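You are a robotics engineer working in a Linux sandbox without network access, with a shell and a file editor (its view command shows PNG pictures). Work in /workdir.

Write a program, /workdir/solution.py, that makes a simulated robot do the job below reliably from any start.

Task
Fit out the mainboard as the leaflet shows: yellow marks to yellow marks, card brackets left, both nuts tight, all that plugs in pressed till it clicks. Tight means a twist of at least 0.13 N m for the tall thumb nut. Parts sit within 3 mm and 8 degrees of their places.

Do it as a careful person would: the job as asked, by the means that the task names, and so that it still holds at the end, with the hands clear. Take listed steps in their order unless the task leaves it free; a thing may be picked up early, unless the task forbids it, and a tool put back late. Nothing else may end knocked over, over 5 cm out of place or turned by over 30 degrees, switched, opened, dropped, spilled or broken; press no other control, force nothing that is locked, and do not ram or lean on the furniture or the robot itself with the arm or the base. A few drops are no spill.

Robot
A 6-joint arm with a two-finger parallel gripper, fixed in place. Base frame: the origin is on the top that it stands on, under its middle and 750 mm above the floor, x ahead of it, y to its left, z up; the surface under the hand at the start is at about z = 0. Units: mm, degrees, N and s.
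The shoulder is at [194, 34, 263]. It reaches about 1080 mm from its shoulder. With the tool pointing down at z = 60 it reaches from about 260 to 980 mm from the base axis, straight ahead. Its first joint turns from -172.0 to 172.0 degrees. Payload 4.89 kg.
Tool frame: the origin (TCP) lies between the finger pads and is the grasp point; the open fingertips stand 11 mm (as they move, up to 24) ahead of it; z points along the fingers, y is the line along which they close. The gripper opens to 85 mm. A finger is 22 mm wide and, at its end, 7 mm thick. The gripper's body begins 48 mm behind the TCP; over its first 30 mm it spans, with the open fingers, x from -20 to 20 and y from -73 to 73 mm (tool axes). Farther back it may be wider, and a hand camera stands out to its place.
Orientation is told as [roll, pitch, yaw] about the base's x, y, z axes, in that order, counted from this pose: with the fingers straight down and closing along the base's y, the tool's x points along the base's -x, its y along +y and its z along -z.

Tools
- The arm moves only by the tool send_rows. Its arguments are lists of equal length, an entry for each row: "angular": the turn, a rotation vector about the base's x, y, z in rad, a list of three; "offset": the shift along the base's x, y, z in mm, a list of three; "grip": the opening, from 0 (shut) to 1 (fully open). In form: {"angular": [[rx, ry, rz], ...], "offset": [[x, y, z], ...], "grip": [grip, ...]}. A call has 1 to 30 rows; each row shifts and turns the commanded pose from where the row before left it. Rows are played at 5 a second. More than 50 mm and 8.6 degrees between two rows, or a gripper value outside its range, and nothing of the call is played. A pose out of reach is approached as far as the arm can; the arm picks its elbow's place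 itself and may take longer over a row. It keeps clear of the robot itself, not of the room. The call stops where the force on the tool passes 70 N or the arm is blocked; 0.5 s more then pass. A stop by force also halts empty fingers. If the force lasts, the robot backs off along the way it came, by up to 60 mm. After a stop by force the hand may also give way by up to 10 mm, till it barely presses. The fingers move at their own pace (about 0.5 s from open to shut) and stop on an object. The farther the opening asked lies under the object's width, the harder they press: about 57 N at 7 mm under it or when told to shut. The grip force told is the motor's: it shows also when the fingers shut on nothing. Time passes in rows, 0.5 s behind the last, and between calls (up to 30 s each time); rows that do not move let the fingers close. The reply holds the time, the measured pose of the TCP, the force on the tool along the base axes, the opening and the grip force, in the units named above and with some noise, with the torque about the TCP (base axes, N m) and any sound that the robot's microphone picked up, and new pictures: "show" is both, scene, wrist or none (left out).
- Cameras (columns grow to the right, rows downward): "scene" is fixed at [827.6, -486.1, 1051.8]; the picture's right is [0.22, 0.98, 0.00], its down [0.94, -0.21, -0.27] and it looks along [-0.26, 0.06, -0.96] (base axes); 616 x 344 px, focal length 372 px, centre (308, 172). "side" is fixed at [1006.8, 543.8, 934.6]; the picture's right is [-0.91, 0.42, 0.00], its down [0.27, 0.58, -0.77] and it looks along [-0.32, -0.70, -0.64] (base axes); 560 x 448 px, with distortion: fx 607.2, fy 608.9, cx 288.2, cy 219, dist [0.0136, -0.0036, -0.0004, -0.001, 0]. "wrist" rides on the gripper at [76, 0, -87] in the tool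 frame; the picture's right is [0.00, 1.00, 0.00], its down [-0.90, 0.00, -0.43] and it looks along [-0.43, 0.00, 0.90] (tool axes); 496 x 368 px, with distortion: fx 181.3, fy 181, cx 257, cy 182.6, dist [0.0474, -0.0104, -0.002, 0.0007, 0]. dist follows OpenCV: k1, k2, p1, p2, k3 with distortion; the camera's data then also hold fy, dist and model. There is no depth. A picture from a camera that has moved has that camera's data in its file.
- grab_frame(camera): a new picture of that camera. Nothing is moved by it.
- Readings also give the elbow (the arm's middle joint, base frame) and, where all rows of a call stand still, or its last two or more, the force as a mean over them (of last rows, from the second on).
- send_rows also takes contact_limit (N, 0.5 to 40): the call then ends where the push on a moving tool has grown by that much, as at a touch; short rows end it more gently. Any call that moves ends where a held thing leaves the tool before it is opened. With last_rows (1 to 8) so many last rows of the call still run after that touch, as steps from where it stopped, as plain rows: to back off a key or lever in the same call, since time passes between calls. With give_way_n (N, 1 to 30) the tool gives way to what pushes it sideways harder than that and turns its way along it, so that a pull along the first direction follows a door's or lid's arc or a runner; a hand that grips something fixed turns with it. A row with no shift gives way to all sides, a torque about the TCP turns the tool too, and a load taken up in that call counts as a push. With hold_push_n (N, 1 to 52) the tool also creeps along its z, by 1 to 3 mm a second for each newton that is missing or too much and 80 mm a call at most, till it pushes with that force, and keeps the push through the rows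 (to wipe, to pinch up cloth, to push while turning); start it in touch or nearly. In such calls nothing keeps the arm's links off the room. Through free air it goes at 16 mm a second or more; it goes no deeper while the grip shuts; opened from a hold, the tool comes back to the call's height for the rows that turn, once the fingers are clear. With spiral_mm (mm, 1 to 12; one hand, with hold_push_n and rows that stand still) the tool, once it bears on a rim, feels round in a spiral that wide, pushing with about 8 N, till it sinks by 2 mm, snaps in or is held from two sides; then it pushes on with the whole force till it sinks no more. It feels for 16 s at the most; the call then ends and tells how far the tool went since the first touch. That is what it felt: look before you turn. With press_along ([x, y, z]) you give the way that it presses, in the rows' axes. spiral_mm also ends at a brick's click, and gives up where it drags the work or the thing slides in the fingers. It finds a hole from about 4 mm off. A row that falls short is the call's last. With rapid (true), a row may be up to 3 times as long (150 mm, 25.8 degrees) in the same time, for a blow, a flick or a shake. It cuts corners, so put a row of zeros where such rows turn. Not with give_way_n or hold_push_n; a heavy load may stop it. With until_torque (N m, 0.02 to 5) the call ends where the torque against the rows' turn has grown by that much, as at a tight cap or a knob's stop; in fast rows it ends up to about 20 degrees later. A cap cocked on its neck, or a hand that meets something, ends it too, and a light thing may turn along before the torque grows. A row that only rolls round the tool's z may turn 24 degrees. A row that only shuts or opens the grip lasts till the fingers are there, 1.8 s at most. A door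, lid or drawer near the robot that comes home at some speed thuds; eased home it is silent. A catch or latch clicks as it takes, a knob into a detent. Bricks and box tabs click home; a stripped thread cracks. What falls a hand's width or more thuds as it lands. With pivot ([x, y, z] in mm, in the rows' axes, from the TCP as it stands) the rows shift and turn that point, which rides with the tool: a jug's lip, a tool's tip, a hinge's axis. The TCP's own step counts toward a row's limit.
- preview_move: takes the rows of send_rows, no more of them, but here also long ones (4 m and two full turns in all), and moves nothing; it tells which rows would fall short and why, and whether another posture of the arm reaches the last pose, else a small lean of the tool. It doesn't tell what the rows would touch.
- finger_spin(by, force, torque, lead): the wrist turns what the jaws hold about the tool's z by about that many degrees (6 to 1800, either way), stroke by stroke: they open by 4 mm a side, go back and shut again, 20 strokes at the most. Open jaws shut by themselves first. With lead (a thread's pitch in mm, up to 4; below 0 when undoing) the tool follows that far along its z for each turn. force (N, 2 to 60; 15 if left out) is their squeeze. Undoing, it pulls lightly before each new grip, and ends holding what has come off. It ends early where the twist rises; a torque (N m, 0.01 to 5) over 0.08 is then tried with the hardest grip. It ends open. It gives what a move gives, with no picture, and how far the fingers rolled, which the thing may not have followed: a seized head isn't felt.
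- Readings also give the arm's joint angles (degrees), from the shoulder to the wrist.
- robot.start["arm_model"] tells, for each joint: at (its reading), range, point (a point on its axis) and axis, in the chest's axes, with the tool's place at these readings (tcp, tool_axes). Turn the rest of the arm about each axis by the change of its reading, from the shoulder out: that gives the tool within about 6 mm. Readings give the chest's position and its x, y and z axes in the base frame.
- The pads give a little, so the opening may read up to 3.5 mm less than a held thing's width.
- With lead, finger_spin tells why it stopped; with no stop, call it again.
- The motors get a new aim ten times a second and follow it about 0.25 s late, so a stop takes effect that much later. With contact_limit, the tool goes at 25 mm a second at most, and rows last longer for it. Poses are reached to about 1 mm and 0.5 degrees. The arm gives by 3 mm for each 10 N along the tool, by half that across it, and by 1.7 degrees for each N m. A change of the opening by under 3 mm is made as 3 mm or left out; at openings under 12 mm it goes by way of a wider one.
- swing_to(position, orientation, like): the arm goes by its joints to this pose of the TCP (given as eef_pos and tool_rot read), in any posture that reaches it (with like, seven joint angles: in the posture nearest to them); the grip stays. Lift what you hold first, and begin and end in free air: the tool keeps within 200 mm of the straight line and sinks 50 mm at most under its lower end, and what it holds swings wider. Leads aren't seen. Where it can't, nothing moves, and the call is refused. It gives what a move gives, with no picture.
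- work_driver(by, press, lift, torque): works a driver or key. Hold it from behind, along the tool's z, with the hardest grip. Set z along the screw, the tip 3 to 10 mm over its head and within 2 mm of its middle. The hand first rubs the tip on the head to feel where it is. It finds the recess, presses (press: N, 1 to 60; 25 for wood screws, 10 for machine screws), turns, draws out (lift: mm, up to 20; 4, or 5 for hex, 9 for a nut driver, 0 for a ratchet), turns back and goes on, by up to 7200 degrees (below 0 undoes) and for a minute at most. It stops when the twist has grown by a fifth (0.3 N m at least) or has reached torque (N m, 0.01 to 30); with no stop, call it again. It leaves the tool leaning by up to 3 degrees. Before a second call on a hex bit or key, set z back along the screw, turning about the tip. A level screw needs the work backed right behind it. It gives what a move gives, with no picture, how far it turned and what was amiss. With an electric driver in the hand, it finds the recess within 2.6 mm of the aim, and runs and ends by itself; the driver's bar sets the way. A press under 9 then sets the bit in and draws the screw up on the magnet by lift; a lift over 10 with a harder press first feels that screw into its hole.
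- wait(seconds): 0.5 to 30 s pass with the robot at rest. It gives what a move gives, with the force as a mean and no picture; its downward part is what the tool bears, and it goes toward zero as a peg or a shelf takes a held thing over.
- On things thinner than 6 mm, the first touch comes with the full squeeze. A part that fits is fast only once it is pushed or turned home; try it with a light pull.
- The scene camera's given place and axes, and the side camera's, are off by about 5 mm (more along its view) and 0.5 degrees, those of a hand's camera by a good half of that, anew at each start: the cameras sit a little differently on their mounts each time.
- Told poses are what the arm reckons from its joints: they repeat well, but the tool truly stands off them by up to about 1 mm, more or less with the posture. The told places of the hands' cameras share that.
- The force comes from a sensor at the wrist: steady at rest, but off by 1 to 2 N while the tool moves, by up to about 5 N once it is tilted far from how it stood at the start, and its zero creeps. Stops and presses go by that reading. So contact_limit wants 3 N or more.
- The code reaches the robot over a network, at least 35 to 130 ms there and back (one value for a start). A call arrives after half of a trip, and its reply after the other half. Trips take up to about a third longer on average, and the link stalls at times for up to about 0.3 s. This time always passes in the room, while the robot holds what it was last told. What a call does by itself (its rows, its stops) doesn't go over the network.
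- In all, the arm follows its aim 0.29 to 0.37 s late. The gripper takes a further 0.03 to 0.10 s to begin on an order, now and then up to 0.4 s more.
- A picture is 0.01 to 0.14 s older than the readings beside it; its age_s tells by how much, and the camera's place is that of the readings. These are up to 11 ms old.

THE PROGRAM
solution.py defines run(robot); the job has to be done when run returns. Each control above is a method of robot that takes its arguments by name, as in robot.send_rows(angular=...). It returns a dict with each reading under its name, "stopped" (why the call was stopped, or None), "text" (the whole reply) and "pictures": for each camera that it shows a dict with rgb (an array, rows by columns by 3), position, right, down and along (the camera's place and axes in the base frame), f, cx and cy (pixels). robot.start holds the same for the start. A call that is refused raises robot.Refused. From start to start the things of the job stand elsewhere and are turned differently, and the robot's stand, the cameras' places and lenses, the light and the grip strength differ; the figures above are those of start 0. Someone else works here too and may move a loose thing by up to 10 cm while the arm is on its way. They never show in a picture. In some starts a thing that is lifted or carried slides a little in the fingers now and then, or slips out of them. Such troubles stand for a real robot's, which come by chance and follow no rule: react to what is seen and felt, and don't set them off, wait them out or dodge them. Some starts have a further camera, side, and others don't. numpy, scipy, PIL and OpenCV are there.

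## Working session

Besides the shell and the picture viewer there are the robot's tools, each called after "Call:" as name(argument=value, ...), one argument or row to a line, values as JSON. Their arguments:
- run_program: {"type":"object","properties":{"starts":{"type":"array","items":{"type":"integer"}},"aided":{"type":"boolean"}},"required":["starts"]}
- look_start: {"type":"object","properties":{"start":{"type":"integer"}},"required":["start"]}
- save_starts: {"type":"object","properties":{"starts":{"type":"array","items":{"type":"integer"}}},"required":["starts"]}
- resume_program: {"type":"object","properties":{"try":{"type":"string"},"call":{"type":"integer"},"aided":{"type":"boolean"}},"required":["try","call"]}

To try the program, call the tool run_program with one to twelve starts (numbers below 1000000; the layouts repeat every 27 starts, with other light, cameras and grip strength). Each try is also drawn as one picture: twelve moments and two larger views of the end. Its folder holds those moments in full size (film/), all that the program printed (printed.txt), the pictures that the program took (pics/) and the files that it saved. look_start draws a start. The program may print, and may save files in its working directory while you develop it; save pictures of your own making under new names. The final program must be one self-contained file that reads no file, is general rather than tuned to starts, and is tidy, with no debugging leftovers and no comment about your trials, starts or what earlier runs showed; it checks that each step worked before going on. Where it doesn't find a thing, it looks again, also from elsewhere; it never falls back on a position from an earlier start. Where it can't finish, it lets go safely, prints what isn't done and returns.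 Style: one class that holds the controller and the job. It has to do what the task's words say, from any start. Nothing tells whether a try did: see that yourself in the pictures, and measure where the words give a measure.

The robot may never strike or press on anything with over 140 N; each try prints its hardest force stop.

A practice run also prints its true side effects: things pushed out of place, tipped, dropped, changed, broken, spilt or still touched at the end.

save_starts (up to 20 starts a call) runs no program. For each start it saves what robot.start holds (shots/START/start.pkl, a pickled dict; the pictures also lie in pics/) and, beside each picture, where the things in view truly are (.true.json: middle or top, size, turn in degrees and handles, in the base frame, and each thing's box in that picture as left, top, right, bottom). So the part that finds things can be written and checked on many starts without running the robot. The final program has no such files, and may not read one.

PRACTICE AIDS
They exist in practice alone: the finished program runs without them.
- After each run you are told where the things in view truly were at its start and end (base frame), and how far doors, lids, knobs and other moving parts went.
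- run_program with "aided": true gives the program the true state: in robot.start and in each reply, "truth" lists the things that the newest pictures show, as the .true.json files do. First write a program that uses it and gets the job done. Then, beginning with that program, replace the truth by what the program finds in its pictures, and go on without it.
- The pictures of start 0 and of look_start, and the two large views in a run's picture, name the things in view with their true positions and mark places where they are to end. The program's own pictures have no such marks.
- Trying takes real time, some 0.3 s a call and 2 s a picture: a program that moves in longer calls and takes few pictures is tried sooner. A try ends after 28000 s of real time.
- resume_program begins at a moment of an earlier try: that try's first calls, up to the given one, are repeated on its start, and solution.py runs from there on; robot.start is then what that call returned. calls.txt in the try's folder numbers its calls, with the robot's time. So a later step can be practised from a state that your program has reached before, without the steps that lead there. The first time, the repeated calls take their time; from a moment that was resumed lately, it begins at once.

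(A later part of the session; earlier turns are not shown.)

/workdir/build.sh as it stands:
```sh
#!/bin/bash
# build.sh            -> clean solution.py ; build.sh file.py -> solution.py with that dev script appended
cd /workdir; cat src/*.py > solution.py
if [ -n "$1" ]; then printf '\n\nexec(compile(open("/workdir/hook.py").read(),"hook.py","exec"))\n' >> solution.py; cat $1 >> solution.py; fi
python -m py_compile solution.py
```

```bash
cd /workdir && cp -r src src_023 && diff -r src_020 src; cat fuzz.py | head -60
```

```text
diff -r src_020/b_models.py src/b_models.py
102c102,103
<            box(6, 6, 4.2, 4.25, -13.6, -13.6, tint="yellow", edges="none")],
---
>            box(6, 6, 4.2, 4.25, -13.6, -13.6, tint="yellow", edges="none"),
>            box(37, 37, -0.02, 0, tint="green", edges="none")],
122c123
<     ways=2, pinches=[("x", 56, 0, 0, 21), ("y", 56, 0, 0, 28)], reach=15,
---
>     ways=2, pinches=[("x", 56, 0, 0, 21), ("y", 56, 0, 0, 28), ("y", 34, 0, 0, -6.5)], reach=15,
diff -r src_020/c_finding.py src/c_finding.py
25a26
> TALLEST_REST = 85.0
287c288
<             if np.ptp(carry(tipped, model.corners)[:, 2]) < 85:
---
>             if np.ptp(carry(tipped, model.corners)[:, 2]) < TALLEST_REST:
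diff -r src_020/d_grips.py src/d_grips.py
52c52
<     onto a side; a thin part is then left leaning, to fall the right way up.
---
>     onto a side; a flat part is then left leaning, to fall the right way up.
57,58c57,59
<     leaning = np.tan(np.radians(TOPPLE)) * (kind.model.half[2] < 2.5)
<     return [unit(face + leaning * UP) for face in faces if abs(face[2]) < 0.5 and face @ up < 0.8]
---
>     leaning = np.tan(np.radians(TOPPLE)) * bool(kind.proud)
>     return [unit(face + leaning * UP) for face in faces if abs(face[2]) < 0.5 and face @ up < 0.8
>             and (kind.bladed or np.ptp(kind.model.corners @ face) < TALLEST_REST)]
69c70
<     steepest = 90.5 if kind.model.radius > 60 and kind.bladed else STEEPEST
---
>     steepest = 90.5 if kind.model.radius > 60 and kind.bladed else STEEPEST + 7.5 * (purpose == "lay")
139c140,143
<     """Poses of the shut fingers just behind a cloud of points, to push it toward yaw."""
---
>     """Poses of the shut fingers just behind a cloud of points, to push it toward yaw.
> 
>     They have to meet a steep face, or they would ride up over it.
>     """
142c146
<     for share, height in product((0.5, 0.3, 0.7, 0.1, 0.9), np.linspace(low[2] + 1, high[2] - 2.5, 5)):
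---
>     for share, height in product((0.5, 0.3, 0.7, 0.1, 0.9), np.linspace(low[2] + 1, high[2] - 2, 9)):
144,145c148,152
<         met = local[(np.abs(local[:, 1] - aside) < 7) & (local[:, 2] > height + 1.5)]
<         for tilt, swing in product((0, 20, -20, 40, -40), range(0, 360, 90)) if len(met) else ():
---
>         met = local[(np.abs(local[:, 1] - aside) < 7) & (local[:, 2] > height + 0.5)]
>         front = met[met[:, 0] < met[:, 0].min(initial=np.inf) + 2]
>         if front[:, 2].max(initial=-np.inf) - height < min(4, (high[2] - low[2]) / 2):
>             continue
>         for tilt, swing in product((0, 20, -20, 40, -40), range(0, 360, 90)):
diff -r src_020/e_motion.py src/e_motion.py
182,183c182,186
<         """How the open fingers get clear from a pose: upward, or else back along the tool."""
<         ways = []
---
>         """How the open fingers get clear from a pose: upward, or else back along the tool.
> 
>         A slanting hand must also be free to rise from there, past whatever juts out above it.
>         """
>         ways, rises = [], (20, 40, 60) if lean(tool) < 150 else ()
186,187c189,192
<             ways.append(Record(end=path[-1], room=min(
<                 self.room_for(pose, opening, spare=4, reach=6) for pose in path)))
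---
>             rooms = [self.room_for(pose, opening, spare=4, reach=6) for pose in path]
>             rooms += [self.room_for(shift(z=rise) @ path[-1], FULL_OPENING, spare=-np.inf, reach=6)
>                       for rise in rises]
>             ways.append(Record(end=path[-1], room=min(rooms)))
diff -r src_020/f_seeing.py src/f_seeing.py
237a238,246
>     def levelled(self, part, pose):
>         """A flat part's pose, laid level on the ground if it lies nearly so and the ground is even."""
>         middle = carry(pose, part.model.middle)
>         swing = Rotation.align_vectors([UP * np.sign(pose[2, 2])], [pose[:3, 2]])[0].as_rotvec(degrees=True)
>         rise = part.model.half[2] + 2 - self.gaps(middle[None] + 2 * UP, part)[0]
>         level = nudged(pose, np.r_[0, 0, rise, swing], middle)
>         even = self.gaps(carry(level, part.model.skin) + UP, part).min() > 0
>         return level if even and length(swing) < 15 and abs(rise) < 3 else pose
> 
279c288
<         part.pose = pose
---
>         part.pose = self.levelled(part, pose) if kind.proud else pose
diff -r src_020/g_handling.py src/g_handling.py
126c126,127
<         if not part.kind.bladed:
---
>         across = pose[:3, np.argmin(part.model.half)]
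>         if not (part.kind.bladed or part.kind.proud) or abs(across[2]) > 0.9:
128c129
<         way = unit(pose[:3, np.argmin(part.model.half)] * (1, 1, 0))
---
>         way = unit(across * (1, 1, 0))
155c156,157
<         steps = [("lay", "mount")] if part.kind.bladed else [("stand", "mount"), ("lay", "stand")]
---
>         steps = ([("lay", "mount")] if part.kind.bladed
>                  else [("stand", "mount"), ("lay",) if part.kind.proud else ("lay", "stand")])
176a179
>         snag = min(self.gaps(points + UP, part, 2).min(), 0) - 0.8
181c184
<                 if self.gaps(carry(moved, part.model.skin) + 2.5 * UP, part, 2).min() < -1:
---
>                 if self.gaps(points + UP + way * far, part, 2).min() < snag:
198c201
<             if len(plans) > part.shoves // 2:
---
>             if len(plans) > part.shoves:
200,202c203
<         if not plans:
<             raise Setback("there is no way to get at it")
<         return plans[part.shoves // 2 % len(plans)]
---
>         return plans[int(part.shoves) % len(plans)] if plans else None
271c272,275
<         part.shoves, part.pressed, part.fumbles = part.shoves + 1, False, []
---
>         if not plan:
>             self.distrust(part)
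>             raise Setback("there is no way to get at it")
>         part.shoves, part.pressed, part.fumbles = part.shoves + 0.5, False, []
281,283c285,293
<         if self.inspect(part, part.pose) and length(centre(part) - before) < 3:
<             part.duds.append(before)
<             part.pose = None
---
>         if (merit := self.inspect(part, part.pose)) and length(centre(part) - before) < 3:
>             part.shoves += 0.5
>             if merit < SURE + 0.3:
>                 self.distrust(part)
> 
>     def distrust(self, part):
>         """Has a part looked for anew, as what was taken for it may be something else."""
>         part.duds.append(centre(part))
>         part.pose = None
"fuzz.py SURVEY SEED: whole job on a kinematic stand-in with random outcomes, to shake out plain errors"
import t11, dev, traceback, faulthandler, os
faulthandler.dump_traceback_later(int(os.environ.get("TO",380)),exit=True)
from dev import *
rng=np.random.default_rng(int(sys.argv[2])); BAD=float(sys.argv[3]) if len(sys.argv)>3 else .15
j=t11.scene(SURVEYS[int(sys.argv[1])]); start=j.robot.start
class Refused(Exception): pass
class Fake:
    Refused=Refused
    def __init__(s): s.start=start; s.o={k:v for k,v in start.items() if k!='pictures'}; s.T=j.tool.copy(); s.calls=0; s.rows=0; s.w=85
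    def out(s,show='none',**k):
        R=s.T@inverse(aimed(0)); r=dict(s.o,eef_pos=s.T[:3,3].tolist(),tool_rot=Rotation.from_matrix(R[:3,:3]).as_euler('xyz',degrees=True).tolist(),grip_width=s.w,stopped=None,pictures={},text=''); r.update(k)
        if show=='wrist':
            p=dict(start['pictures']['wrist']); p['position']=carry(s.T,CAMERA_SPOT)
            for n,a in (('right',(0,1,0)),('down',(-.9,0,-.43)),('along',(-.43,0,.9))): p[n]=s.T[:3,:3]@unit(np.array(a,float))
            r['pictures']={'wrist':p}
        return r
    def send_rows(s,angular,offset,grip,show='none',**k):
        assert 1<=len(grip)<=30; s.calls+=1; stopped=None; extra={}
        n=len(grip)
        if 'contact_limit' in k and k['contact_limit']!=6 and rng.random()>BAD/2: n=max(n-2,1); stopped='stopped: the force changed'
        if k.get('contact_limit')==6 and rng.random()<BAD/2: n=max(n-3,1); stopped='stopped: the force changed'
        if j.held and rng.random()<BAD/20: stopped='the held thing left the tool'; s.lost=True
        for a,o in list(zip(angular,offset))[:n]:
            assert np.linalg.norm(o)<=50 and np.degrees(np.linalg.norm(a))<8.6,(a,o)
            s.T=nudged(s.T,np.r_[o,np.degrees(a)]); s.rows+=1
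        assert 0<=grip[-1]<=1
        s.w=grip[-1]*85
        f=sys._getframe(2)
        if f.f_code.co_name=='set_opening' and f.f_back.f_code.co_name=='pick': s.lost=rng.random()<BAD/2; s.hw=f.f_back.f_locals['grip'].width
        if s.w<getattr(s,'hw',0) and not s.lost and (j.held or f.f_back.f_code.co_name=='pick'): s.w=s.hw-1
        if 'hold_push_n' in k and 'spiral_mm' not in k and rng.random()>BAD*3: extra['heard']='snap'
        return s.out(show,stopped=stopped,**extra)
    def finger_spin(s,**k): s.w=30; return s.out(stopped='torque' if rng.random()<.5 else None,**{'fingers rolled':900})
j.robot=Fake()
def fit(views,model,pose,*a,**k):
    g=.8 if rng.random()>BAD/2 else .2
    return Record(pose=pose,score=g,merit=g,rank=g,seen=100,edges=g,colours=g)
G=dev.__dict__; G['fit_edges']=fit; G['fit_in_hand']=fit; G['search']=lambda v,m,poses,*a,**k:fit(v,m,poses[0])
G['plus_side_up']=lambda v,p:p
j.find_board=lambda:None
_ins=MainboardJob.inspect
def look_for(lost,views):
    for p in lost:
        p.pose=j.mat; sp=j.free_spots(p)[0][1]; P=[resting_on(p.model,q,sp) for q in lying_poses(p.kind)]; _ins(j,p,P[rng.integers(len(P))])
j.look_for=look_for
si=Setback.__init__
def sb(s,*a): print('(',*a,')',end=' ',flush=True); si(s,*a)
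Setback.__init__=sb
for p in j.parts:
    t=time.time(); print(p.kind.name,end=': ')
    try: j.install(p)
    except Setback: pass
    print(f'calls {j.robot.calls} rows {j.robot.rows} {time.time()-t:.0f}s',flush=True)
```

```bash
cd /workdir && python -m pyflakes solution.py 2>&1 | head; grep -n "Refused" t11.py | head; (OMP_NUM_THREADS=1 TO=250 timeout 280 python fuzz.py 2 5 0.15 2>&1 | tail -30) & (OMP_NUM_THREADS=1 TO=250 timeout 280 python fuzz.py 5 7 0.25 > tmp/fz2.txt 2>&1); wait; tail -30 tmp/fz2.txt
```

```text
python3.13: No module named pyflakes
4:    V,x=load(d); mount,B,M=CAL[d]; j=MainboardJob(Record(start=x["start"],Refused=RuntimeError)); j.board.pose=B; j.furnish(M)
processor: calls 19 rows 102 1s
spacer: ( the fingers met something ) Setback with the spacer: the fingers met something.
calls 38 rows 221 21s
spacer: calls 55 rows 365 16s
socket frame: calls 67 rows 448 2s
heat sink: calls 80 rows 545 2s
thumb nut: ( the fingers met something ) Setback with the thumb nut: the fingers met something.
calls 112 rows 788 4s
thumb nut: calls 125 rows 865 1s
fan: ( the grip has the wrong width ) Setback with the fan: the grip has the wrong width.
calls 149 rows 1028 4s
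memory stick: ( the grip has the wrong width ) Setback with the memory stick: the grip has the wrong width.
( the grip has the wrong width ) Setback with the memory stick: the grip has the wrong width.
calls 211 rows 1526 118s
memory stick: ( the fingers met something ) Setback with the memory stick: the fingers met something.
calls 231 rows 1656 12s
memory stick: ( it is not home ) Setback with the memory stick: it is not home.
calls 270 rows 1885 9s
memory stick: calls 286 rows 1973 3s
coin cell: calls 301 rows 2048 14s
chipset cooler: ( the held thing left the tool ) Setback with the chipset cooler: the held thing left the tool.
( the fingers met something ) Setback with the chipset cooler: the fingers met something.
calls 341 rows 2257 6s
boot stick: calls 353 rows 2335 2s
power switch: calls 382 rows 2535 2s
beeper: ( the fingers met something ) Setback with the beeper: the fingers met something.
calls 420 rows 2824 15s
graphics card: calls 437 rows 2926 2s
sound card: calls 449 rows 3008 2s
network card: calls 465 rows 3142 3s
processor: calls 15 rows 96 1s
spacer: ( the held thing left the tool ) Setback with the spacer: the held thing left the tool.
( the grip has the wrong width ) Setback with the spacer: the grip has the wrong width.
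calls 83 rows 565 27s
spacer: ( the fingers met something ) Setback with the spacer: the fingers met something.
calls 102 rows 681 18s
socket frame: calls 118 rows 795 1s
heat sink: calls 131 rows 911 2s
thumb nut: calls 156 rows 1106 3s
thumb nut: ( the grip has the wrong width ) Setback with the thumb nut: the grip has the wrong width.
( the grip has the wrong width ) Setback with the thumb nut: the grip has the wrong width.
( the fingers met something ) Setback with the thumb nut: the fingers met something.
( the grip has the wrong width ) Setback with the thumb nut: the grip has the wrong width.
( the fingers met something ) Setback with the thumb nut: the fingers met something.
calls 264 rows 1859 18s
fan: calls 280 rows 1949 2s
memory stick: calls 299 rows 2093 5s
memory stick: calls 312 rows 2188 4s
memory stick: calls 324 rows 2291 4s
memory stick: calls 341 rows 2431 4s
coin cell: calls 360 rows 2553 20s
chipset cooler: calls 372 rows 2652 2s
boot stick: calls 389 rows 2767 3s
power switch: ( the grip has the wrong width ) Setback with the power switch: the grip has the wrong width.
calls 480 rows 3355 31s
beeper: calls 505 rows 3562 11s
graphics card: calls 517 rows 3672 1s
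sound card: calls 529 rows 3764 2s
network card: calls 550 rows 3948 3s
```

```bash
cd /workdir && ./build.sh && tail -5 solution.py && ls runs | tail -8
```

```text
        self.glide(self.lifted(self.aim, max(self.aim[2, 3], 260)))


def run(robot):
    MainboardJob(robot).work()
021_start204
021_start205
021_start206
021_start207
022_start204
022_start205
022_start206
022_start207
```

Call:
run_program(
  starts=[218,235,237,239],
  aided=false,
)

```text
start 218: the program ran to its end; ended at 1436 s after 448 calls; force stops 0; side effects: none; picture: runs/023_start218/film.png
truly, at the start (base frame, mm): mainboard middle [546.0, -400.0, 28.0], turned 90.0 degrees; processor middle [661.0, -729.0, 26.0], turned -180.0 degrees; socket frame middle [661.0, -670.0, 27.0], turned 90.0 degrees; heat sink middle [731.0, -490.0, 22.0], turned -180.0 degrees; spacer middle [755.0, -197.0, 13.0], turned -136.0 degrees; spacer middle [674.0, -229.0, 13.0], turned -15.0 degrees; memory stick middle [501.0, -157.0, 32.0], turned 90.0 degrees; memory stick middle [501.0, -119.0, 32.0], turned 90.0 degrees; memory stick middle [501.0, -81.0, 32.0], turned 90.0 degrees; memory stick middle [501.0, -43.0, 32.0], turned 90.0 degrees; graphics card middle [446.0, -701.0, 52.0], turned 90.0 degrees; sound card middle [502.0, -713.0, 52.0], turned 90.0 degrees; network card middle [557.0, -733.0, 52.0], turned 90.0 degrees; beeper middle [717.0, -44.0, 14.0], turned -149.0 degrees; power switch middle [779.0, -52.0, 13.0], turned 40.0 degrees; boot stick middle [636.0, -85.0, 36.0], turned 90.0 degrees
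truly, at the end (base frame, mm): mainboard middle [546.0, -400.0, 28.0], turned 90.0 degrees; processor middle [491.0, -400.0, 28.0], turned 90.0 degrees; socket frame middle [490.0, -400.0, 26.0], turned 90.0 degrees; heat sink middle [490.0, -399.0, 46.0], turned 90.0 degrees; spacer middle [439.0, -400.0, 29.0], turned -166.0 degrees; spacer middle [542.0, -400.0, 29.0], turned 136.0 degrees; memory stick middle [498.0, -458.0, 41.0], turned 90.0 degrees; memory stick middle [498.0, -484.0, 41.0], turned 90.0 degrees; memory stick middle [498.0, -342.0, 41.0], turned 90.0 degrees; memory stick middle [498.0, -316.0, 42.0], turned 90.0 degrees; graphics card middle [592.0, -444.0, 61.0], turned 90.0 degrees; sound card middle [631.0, -456.0, 61.0], turned 90.0 degrees; network card middle [659.0, -476.0, 61.0], turned 90.0 degrees; beeper middle [650.0, -328.0, 33.0], turned -93.0 degrees; power switch middle [650.0, -296.0, 34.0], turned 91.0 degrees; boot stick middle [604.0, -294.0, 45.0], turned 90.0 degrees
The processor is fitted.
The spacer is fitted.
The spacer is fitted.
The socket frame is fitted.
The heat sink is fitted.
The thumb nut is fitted.
The thumb nut is fitted.
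Setback with the fan: stopped in row 5: the held thing left the tool; the commanded pose is now the measured one.
The fan is fitted.
The memory stick is fitted.
The memory stick is fitted.
The memory stick is fitted.
The memory stick is fitted.
Setback with the coin cell: stopped in row 10: the held thing left the tool; the commanded pose is now the measured one.
The coin cell is fitted.
The chipset cooler is fitted.
The boot stick is fitted.
The power switch is fitted.
The beeper is fitted.
The graphics card is fitted.
The sound card is fitted.
The network card is fitted.

start 235: the program ran to its end; ended at 1316 s after 410 calls; force stops 0; side effects: none; picture: runs/023_start235/film.png
truly, at the start (base frame, mm): mainboard middle [546.0, -400.0, 28.0], turned 90.0 degrees; processor middle [661.0, -729.0, 26.0], turned -180.0 degrees; socket frame middle [661.0, -670.0, 27.0], turned 90.0 degrees; heat sink middle [731.0, -490.0, 22.0], turned -180.0 degrees; spacer middle [584.0, -227.0, 13.0], turned 124.0 degrees; spacer middle [758.0, -243.0, 13.0], turned -102.0 degrees; memory stick middle [501.0, -157.0, 32.0], turned 90.0 degrees; memory stick middle [501.0, -119.0, 32.0], turned 90.0 degrees; memory stick middle [501.0, -81.0, 32.0], turned 90.0 degrees; memory stick middle [501.0, -43.0, 32.0], turned 90.0 degrees; graphics card middle [446.0, -701.0, 52.0], turned 90.0 degrees; sound card middle [502.0, -713.0, 52.0], turned 90.0 degrees; network card middle [557.0, -733.0, 52.0], turned 90.0 degrees; beeper middle [626.0, -38.0, 13.0], turned -112.0 degrees; power switch middle [764.0, -7.0, 13.0], turned -12.0 degrees; boot stick middle [636.0, -85.0, 36.0], turned 90.0 degrees
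truly, at the end (base frame, mm): mainboard middle [547.0, -400.0, 28.0], turned 90.0 degrees; processor middle [490.0, -399.0, 28.0], turned 90.0 degrees; socket frame middle [490.0, -400.0, 26.0], turned 90.0 degrees; heat sink middle [491.0, -399.0, 46.0], turned 90.0 degrees; spacer middle [542.0, -400.0, 29.0], turned 69.0 degrees; spacer middle [439.0, -400.0, 29.0], turned 47.0 degrees; memory stick middle [499.0, -458.0, 41.0], turned 90.0 degrees; memory stick middle [499.0, -484.0, 41.0], turned 90.0 degrees; memory stick middle [499.0, -342.0, 41.0], turned 90.0 degrees; memory stick middle [499.0, -316.0, 41.0], turned 90.0 degrees; graphics card middle [593.0, -444.0, 61.0], turned 90.0 degrees; sound card middle [632.0, -456.0, 61.0], turned 90.0 degrees; network card middle [660.0, -476.0, 61.0], turned 90.0 degrees; beeper middle [651.0, -328.0, 33.0], turned 93.0 degrees; power switch middle [651.0, -296.0, 34.0], turned -90.0 degrees; boot stick middle [605.0, -294.0, 45.0], turned 90.0 degrees
The processor is fitted.
The spacer is fitted.
The spacer is fitted.
The socket frame is fitted.
The heat sink is fitted.
The thumb nut is fitted.
The thumb nut is fitted.
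The fan is fitted.
The memory stick is fitted.
The memory stick is fitted.
The memory stick is fitted.
The memory stick is fitted.
The coin cell is fitted.
The chipset cooler is fitted.
The boot stick is fitted.
The power switch is fitted.
The beeper is fitted.
The graphics card is fitted.
The sound card is fitted.
The network card is fitted.

start 237: the program ran to its end; ended at 1335 s after 422 calls; force stops 0; side effects: none; picture: runs/023_start237/film.png
truly, at the start (base frame, mm): mainboard middle [596.0, -350.0, 28.0], turned 90.0 degrees; processor middle [711.0, -679.0, 26.0], turned -180.0 degrees; socket frame middle [711.0, -620.0, 27.0], turned 90.0 degrees; heat sink middle [781.0, -440.0, 22.0], turned -180.0 degrees; spacer middle [663.0, -184.0, 13.0], turned -83.0 degrees; spacer middle [776.0, -150.0, 21.0], turned 90.0 degrees; memory stick middle [551.0, -107.0, 32.0], turned 90.0 degrees; memory stick middle [551.0, -69.0, 32.0], turned 90.0 degrees; memory stick middle [551.0, -31.0, 32.0], turned 90.0 degrees; memory stick middle [551.0, 7.0, 32.0], turned 90.0 degrees; graphics card middle [496.0, -651.0, 52.0], turned 90.0 degrees; sound card middle [552.0, -663.0, 52.0], turned 90.0 degrees; network card middle [607.0, -683.0, 52.0], turned 90.0 degrees; beeper middle [733.0, -85.0, 13.0], turned 119.0 degrees; power switch middle [820.0, -46.0, 13.0], turned 112.0 degrees; boot stick middle [686.0, -35.0, 36.0], turned 90.0 degrees
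truly, at the end (base frame, mm): mainboard middle [596.0, -350.0, 28.0], turned 90.0 degrees; processor middle [540.0, -349.0, 28.0], turned 90.0 degrees; socket frame middle [540.0, -349.0, 26.0], turned 90.0 degrees; heat sink middle [540.0, -350.0, 46.0], turned 90.0 degrees; spacer middle [488.0, -349.0, 29.0], turned 66.0 degrees; spacer middle [592.0, -350.0, 29.0], turned -49.0 degrees; memory stick middle [548.0, -407.0, 41.0], turned 90.0 degrees; memory stick middle [548.0, -433.0, 41.0], turned 90.0 degrees; memory stick middle [548.0, -291.0, 41.0], turned 90.0 degrees; memory stick middle [548.0, -265.0, 41.0], turned 90.0 degrees; graphics card middle [642.0, -393.0, 61.0], turned 90.0 degrees; sound card middle [681.0, -406.0, 61.0], turned 90.0 degrees; network card middle [709.0, -426.0, 61.0], turned 90.0 degrees; beeper middle [700.0, -278.0, 33.0], turned 93.0 degrees; power switch middle [700.0, -246.0, 34.0], turned 90.0 degrees; boot stick middle [655.0, -244.0, 45.0], turned 90.0 degrees
The processor is fitted.
The spacer is fitted.
The spacer is fitted.
The socket frame is fitted.
The heat sink is fitted.
The thumb nut is fitted.
The thumb nut is fitted.
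The fan is fitted.
The memory stick is fitted.
The memory stick is fitted.
The memory stick is fitted.
The memory stick is fitted.
The coin cell is fitted.
The chipset cooler is fitted.
The boot stick is fitted.
The power switch is fitted.
The beeper is fitted.
The graphics card is fitted.
The sound card is fitted.
The network card is fitted.

start 239: the program ran to its end; ended at 1381 s after 444 calls; force stops 0; side effects: none; picture: runs/023_start239/film.png
truly, at the start (base frame, mm): mainboard middle [546.0, -400.0, 28.0], turned 90.0 degrees; processor middle [661.0, -729.0, 26.0], turned -180.0 degrees; socket frame middle [661.0, -670.0, 27.0], turned 90.0 degrees; heat sink middle [731.0, -490.0, 22.0], turned -180.0 degrees; spacer middle [579.0, -213.0, 13.0], turned 14.0 degrees; spacer middle [764.0, -216.0, 12.0], turned -90.0 degrees; memory stick middle [501.0, -157.0, 32.0], turned 90.0 degrees; memory stick middle [501.0, -119.0, 32.0], turned 90.0 degrees; memory stick middle [501.0, -81.0, 32.0], turned 90.0 degrees; memory stick middle [501.0, -43.0, 32.0], turned 90.0 degrees; graphics card middle [446.0, -701.0, 52.0], turned 90.0 degrees; sound card middle [502.0, -713.0, 52.0], turned 90.0 degrees; network card middle [557.0, -733.0, 52.0], turned 90.0 degrees; beeper middle [398.0, -133.0, 13.0], turned 131.0 degrees; power switch middle [750.0, -63.0, 13.0], turned -19.0 degrees; boot stick middle [636.0, -85.0, 36.0], turned 90.0 degrees
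truly, at the end (base frame, mm): mainboard middle [547.0, -400.0, 28.0], turned 90.0 degrees; processor middle [491.0, -400.0, 28.0], turned 90.0 degrees; socket frame middle [492.0, -400.0, 26.0], turned 90.0 degrees; heat sink middle [490.0, -400.0, 46.0], turned 90.0 degrees; spacer middle [543.0, -400.0, 29.0], turned 105.0 degrees; spacer middle [439.0, -400.0, 29.0], turned -158.0 degrees; memory stick middle [499.0, -458.0, 41.0], turned 90.0 degrees; memory stick middle [499.0, -484.0, 41.0], turned 90.0 degrees; memory stick middle [499.0, -342.0, 41.0], turned 90.0 degrees; memory stick middle [499.0, -316.0, 41.0], turned 90.0 degrees; graphics card middle [593.0, -444.0, 61.0], turned 90.0 degrees; sound card middle [632.0, -457.0, 61.0], turned 90.0 degrees; network card middle [660.0, -477.0, 61.0], turned 90.0 degrees; beeper middle [651.0, -328.0, 33.0], turned -91.0 degrees; power switch middle [651.0, -296.0, 34.0], turned -90.0 degrees; boot stick middle [605.0, -294.0, 45.0], turned 90.0 degrees
The processor is fitted.
The spacer is fitted.
The spacer is fitted.
The socket frame is fitted.
The heat sink is fitted.
The thumb nut is fitted.
The thumb nut is fitted.
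The fan is fitted.
The memory stick is fitted.
The memory stick is fitted.
The memory stick is fitted.
The memory stick is fitted.
The coin cell is fitted.
The chipset cooler is fitted.
The boot stick is fitted.
The power switch is fitted.
The beeper is fitted.
The graphics card is fitted.
The sound card is fitted.
The network card is fitted.
```

```bash
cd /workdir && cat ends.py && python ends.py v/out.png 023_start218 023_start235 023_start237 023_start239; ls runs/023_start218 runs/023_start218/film
```

```text
"ends.py out run...: the last two board pictures of each run side by side"
import sys,glob,cv2,numpy as np
from PIL import Image
out=[]
for r in sys.argv[2:]:
    im=Image.open(f'runs/{r}/film.png').convert('RGB'); a=np.array(im.crop((690,600,1230,1000)))
    fs=sorted(glob.glob(f'runs/{r}/pics/*_wrist.png'))
    b=cv2.resize(np.array(Image.open(fs[-3]).convert('RGB'))[20:300,60:438],(540,400),interpolation=cv2.INTER_CUBIC)
    t=np.vstack([a,b]); cv2.putText(t,r,(5,420),0,.7,(255,0,0),2); out.append(t)
Image.fromarray(np.hstack(out)).save(sys.argv[1])
runs/023_start218:
calls.txt
film
film.png
pics
printed.txt
solution.py

runs/023_start218/film:
00_0s.png
01_39s.png
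02_65s.png
03_133s.png
04_192s.png
05_279s.png
06_346s.png
07_581s.png
08_870s.png
09_1155s.png
10_1282s.png
11_1436s.png
```

View /workdir/v/out.png

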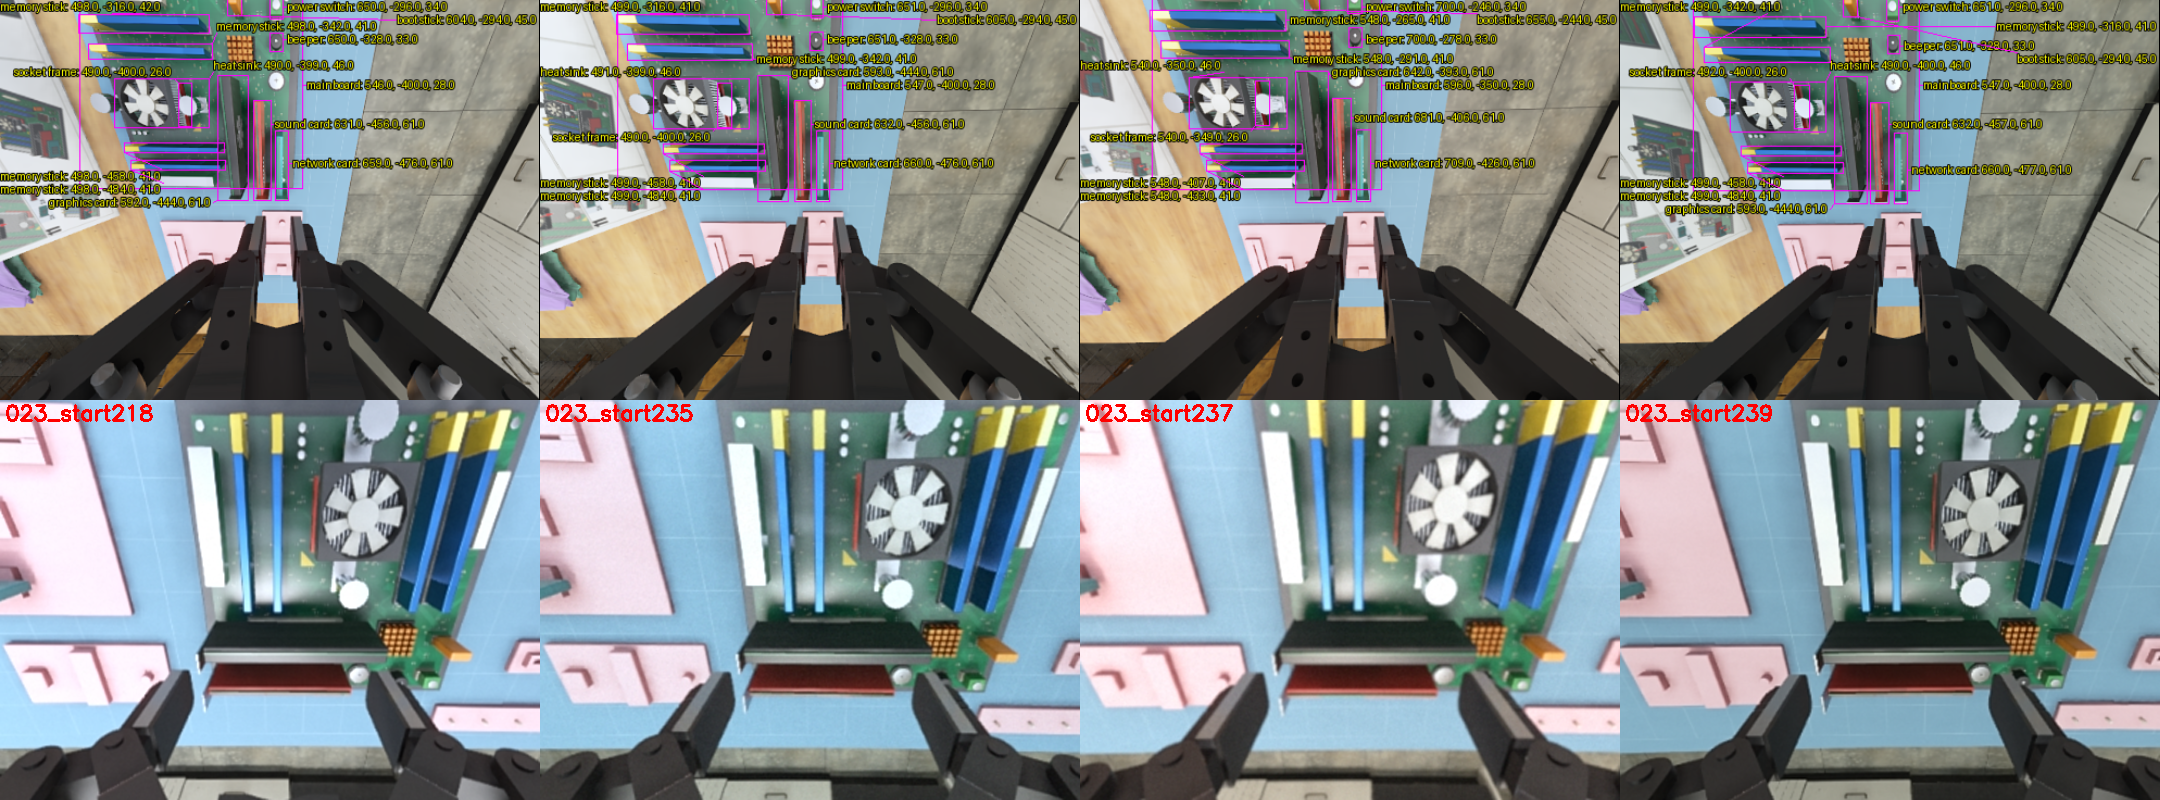

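View /workdir/runs/023_start218/film.png

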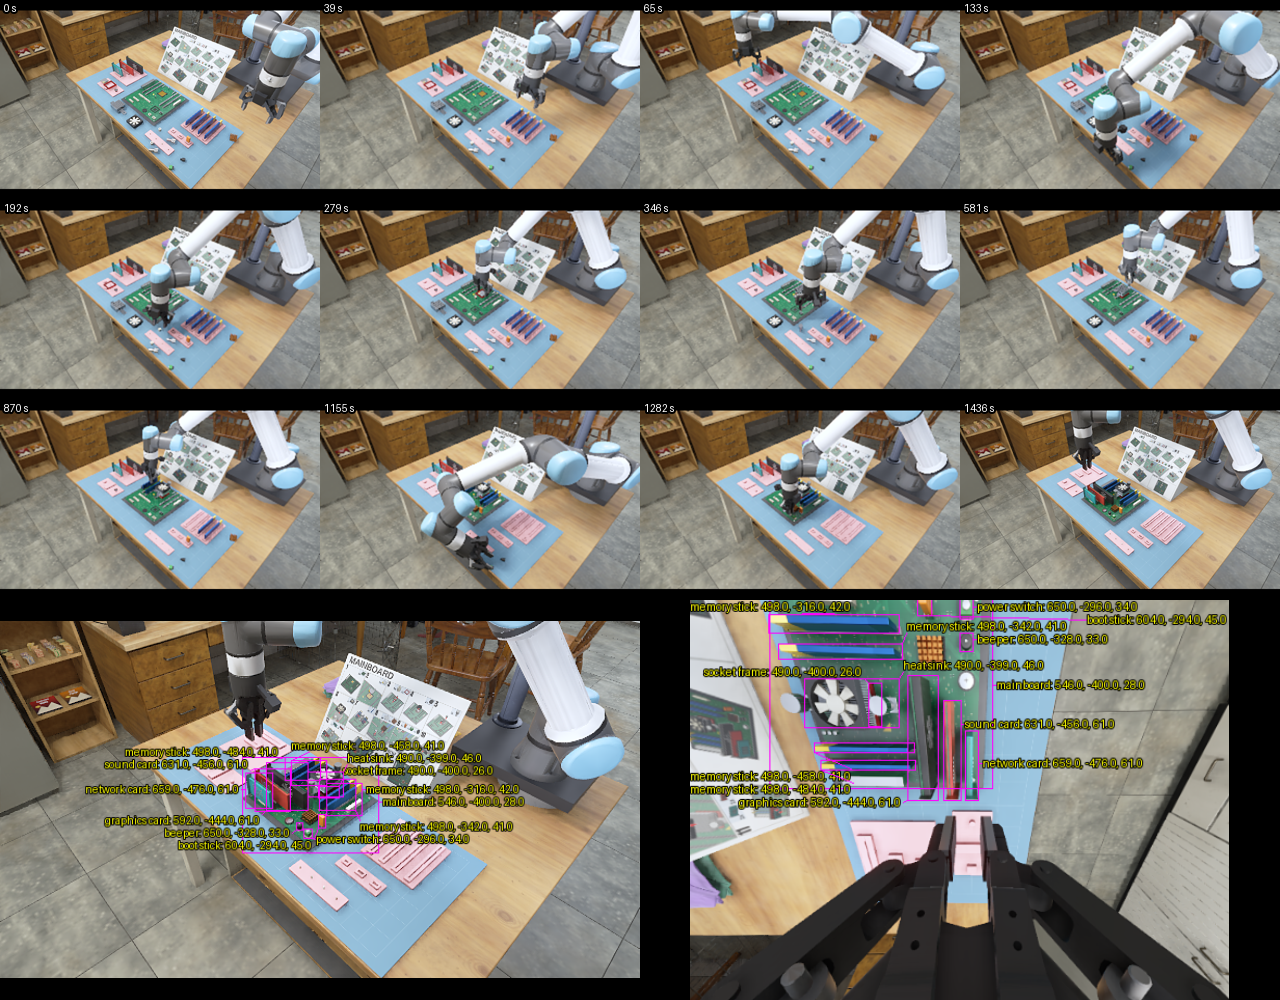

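```bash
cd /workdir && head -c 1500 runs/023_start218/calls.txt; echo; grep -c . runs/023_start218/calls.txt; grep -n -i "snap\|click\|torque\|twist" runs/023_start218/calls.txt | cut -c1-220 | head -60
```

```text
1 1.3 s send_rows
2 6.9 s send_rows
3 11.8 s send_rows
4 14.6 s send_rows
5 15.6 s send_rows
6 18.7 s send_rows
7 21.9 s send_rows
8 25.1 s send_rows
9 28.3 s send_rows
10 33.7 s send_rows
11 35.7 s send_rows
12 37.7 s send_rows
13 39.5 s send_rows
14 41.4 s send_rows
15 43.4 s send_rows
16 45.4 s send_rows
17 47.4 s send_rows
18 49.4 s send_rows
19 51.7 s send_rows
20 53.7 s send_rows
21 56.9 s send_rows
22 61.2 s send_rows
23 64.6 s send_rows
24 67.2 s send_rows
25 92.2 s send_rows
26 93.8 s send_rows
27 95.4 s send_rows
28 97.3 s send_rows
29 98.9 s send_rows
30 100.5 s send_rows
31 106.3 s send_rows
32 107.9 s send_rows
33 109.5 s send_rows
34 116.6 s send_rows
35 118.2 s send_rows
36 119.7 s send_rows
37 125.8 s send_rows
38 127.3 s send_rows
39 128.9 s send_rows
40 132.8 s send_rows
41 134.4 s send_rows
42 136.0 s send_rows
43 137.7 s send_rows
44 139.3 s send_rows
45 140.9 s send_rows
46 143.0 s send_rows
47 144.6 s send_rows
48 148.9 s send_rows
49 151.9 s send_rows
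50 153.3 s send_rows
51 154.7 s send_rows
52 159.2 s send_rows
53 160.5 s send_rows
54 162.1 s send_rows
55 163.5 s send_rows
56 165.1 s send_rows
57 166.5 s send_rows
58 169.1 s send_rows
59 170.1 s send_rows
60 171.3 s send_rows
61 176.8 s send_rows
62 178.5 s send_rows
63 191.7 s send_rows
64 194.7 s send_rows
65 196.1 s send_rows
66 197.4 s send_rows
67 203.7 s send_rows
68 205.1 s send_rows
69 209.5 s send_rows
70 210.8 s send_rows
71 212.4 s send_rows
72 213.6 s send_rows
73 219.5 s send_rows
74 221.
448
```

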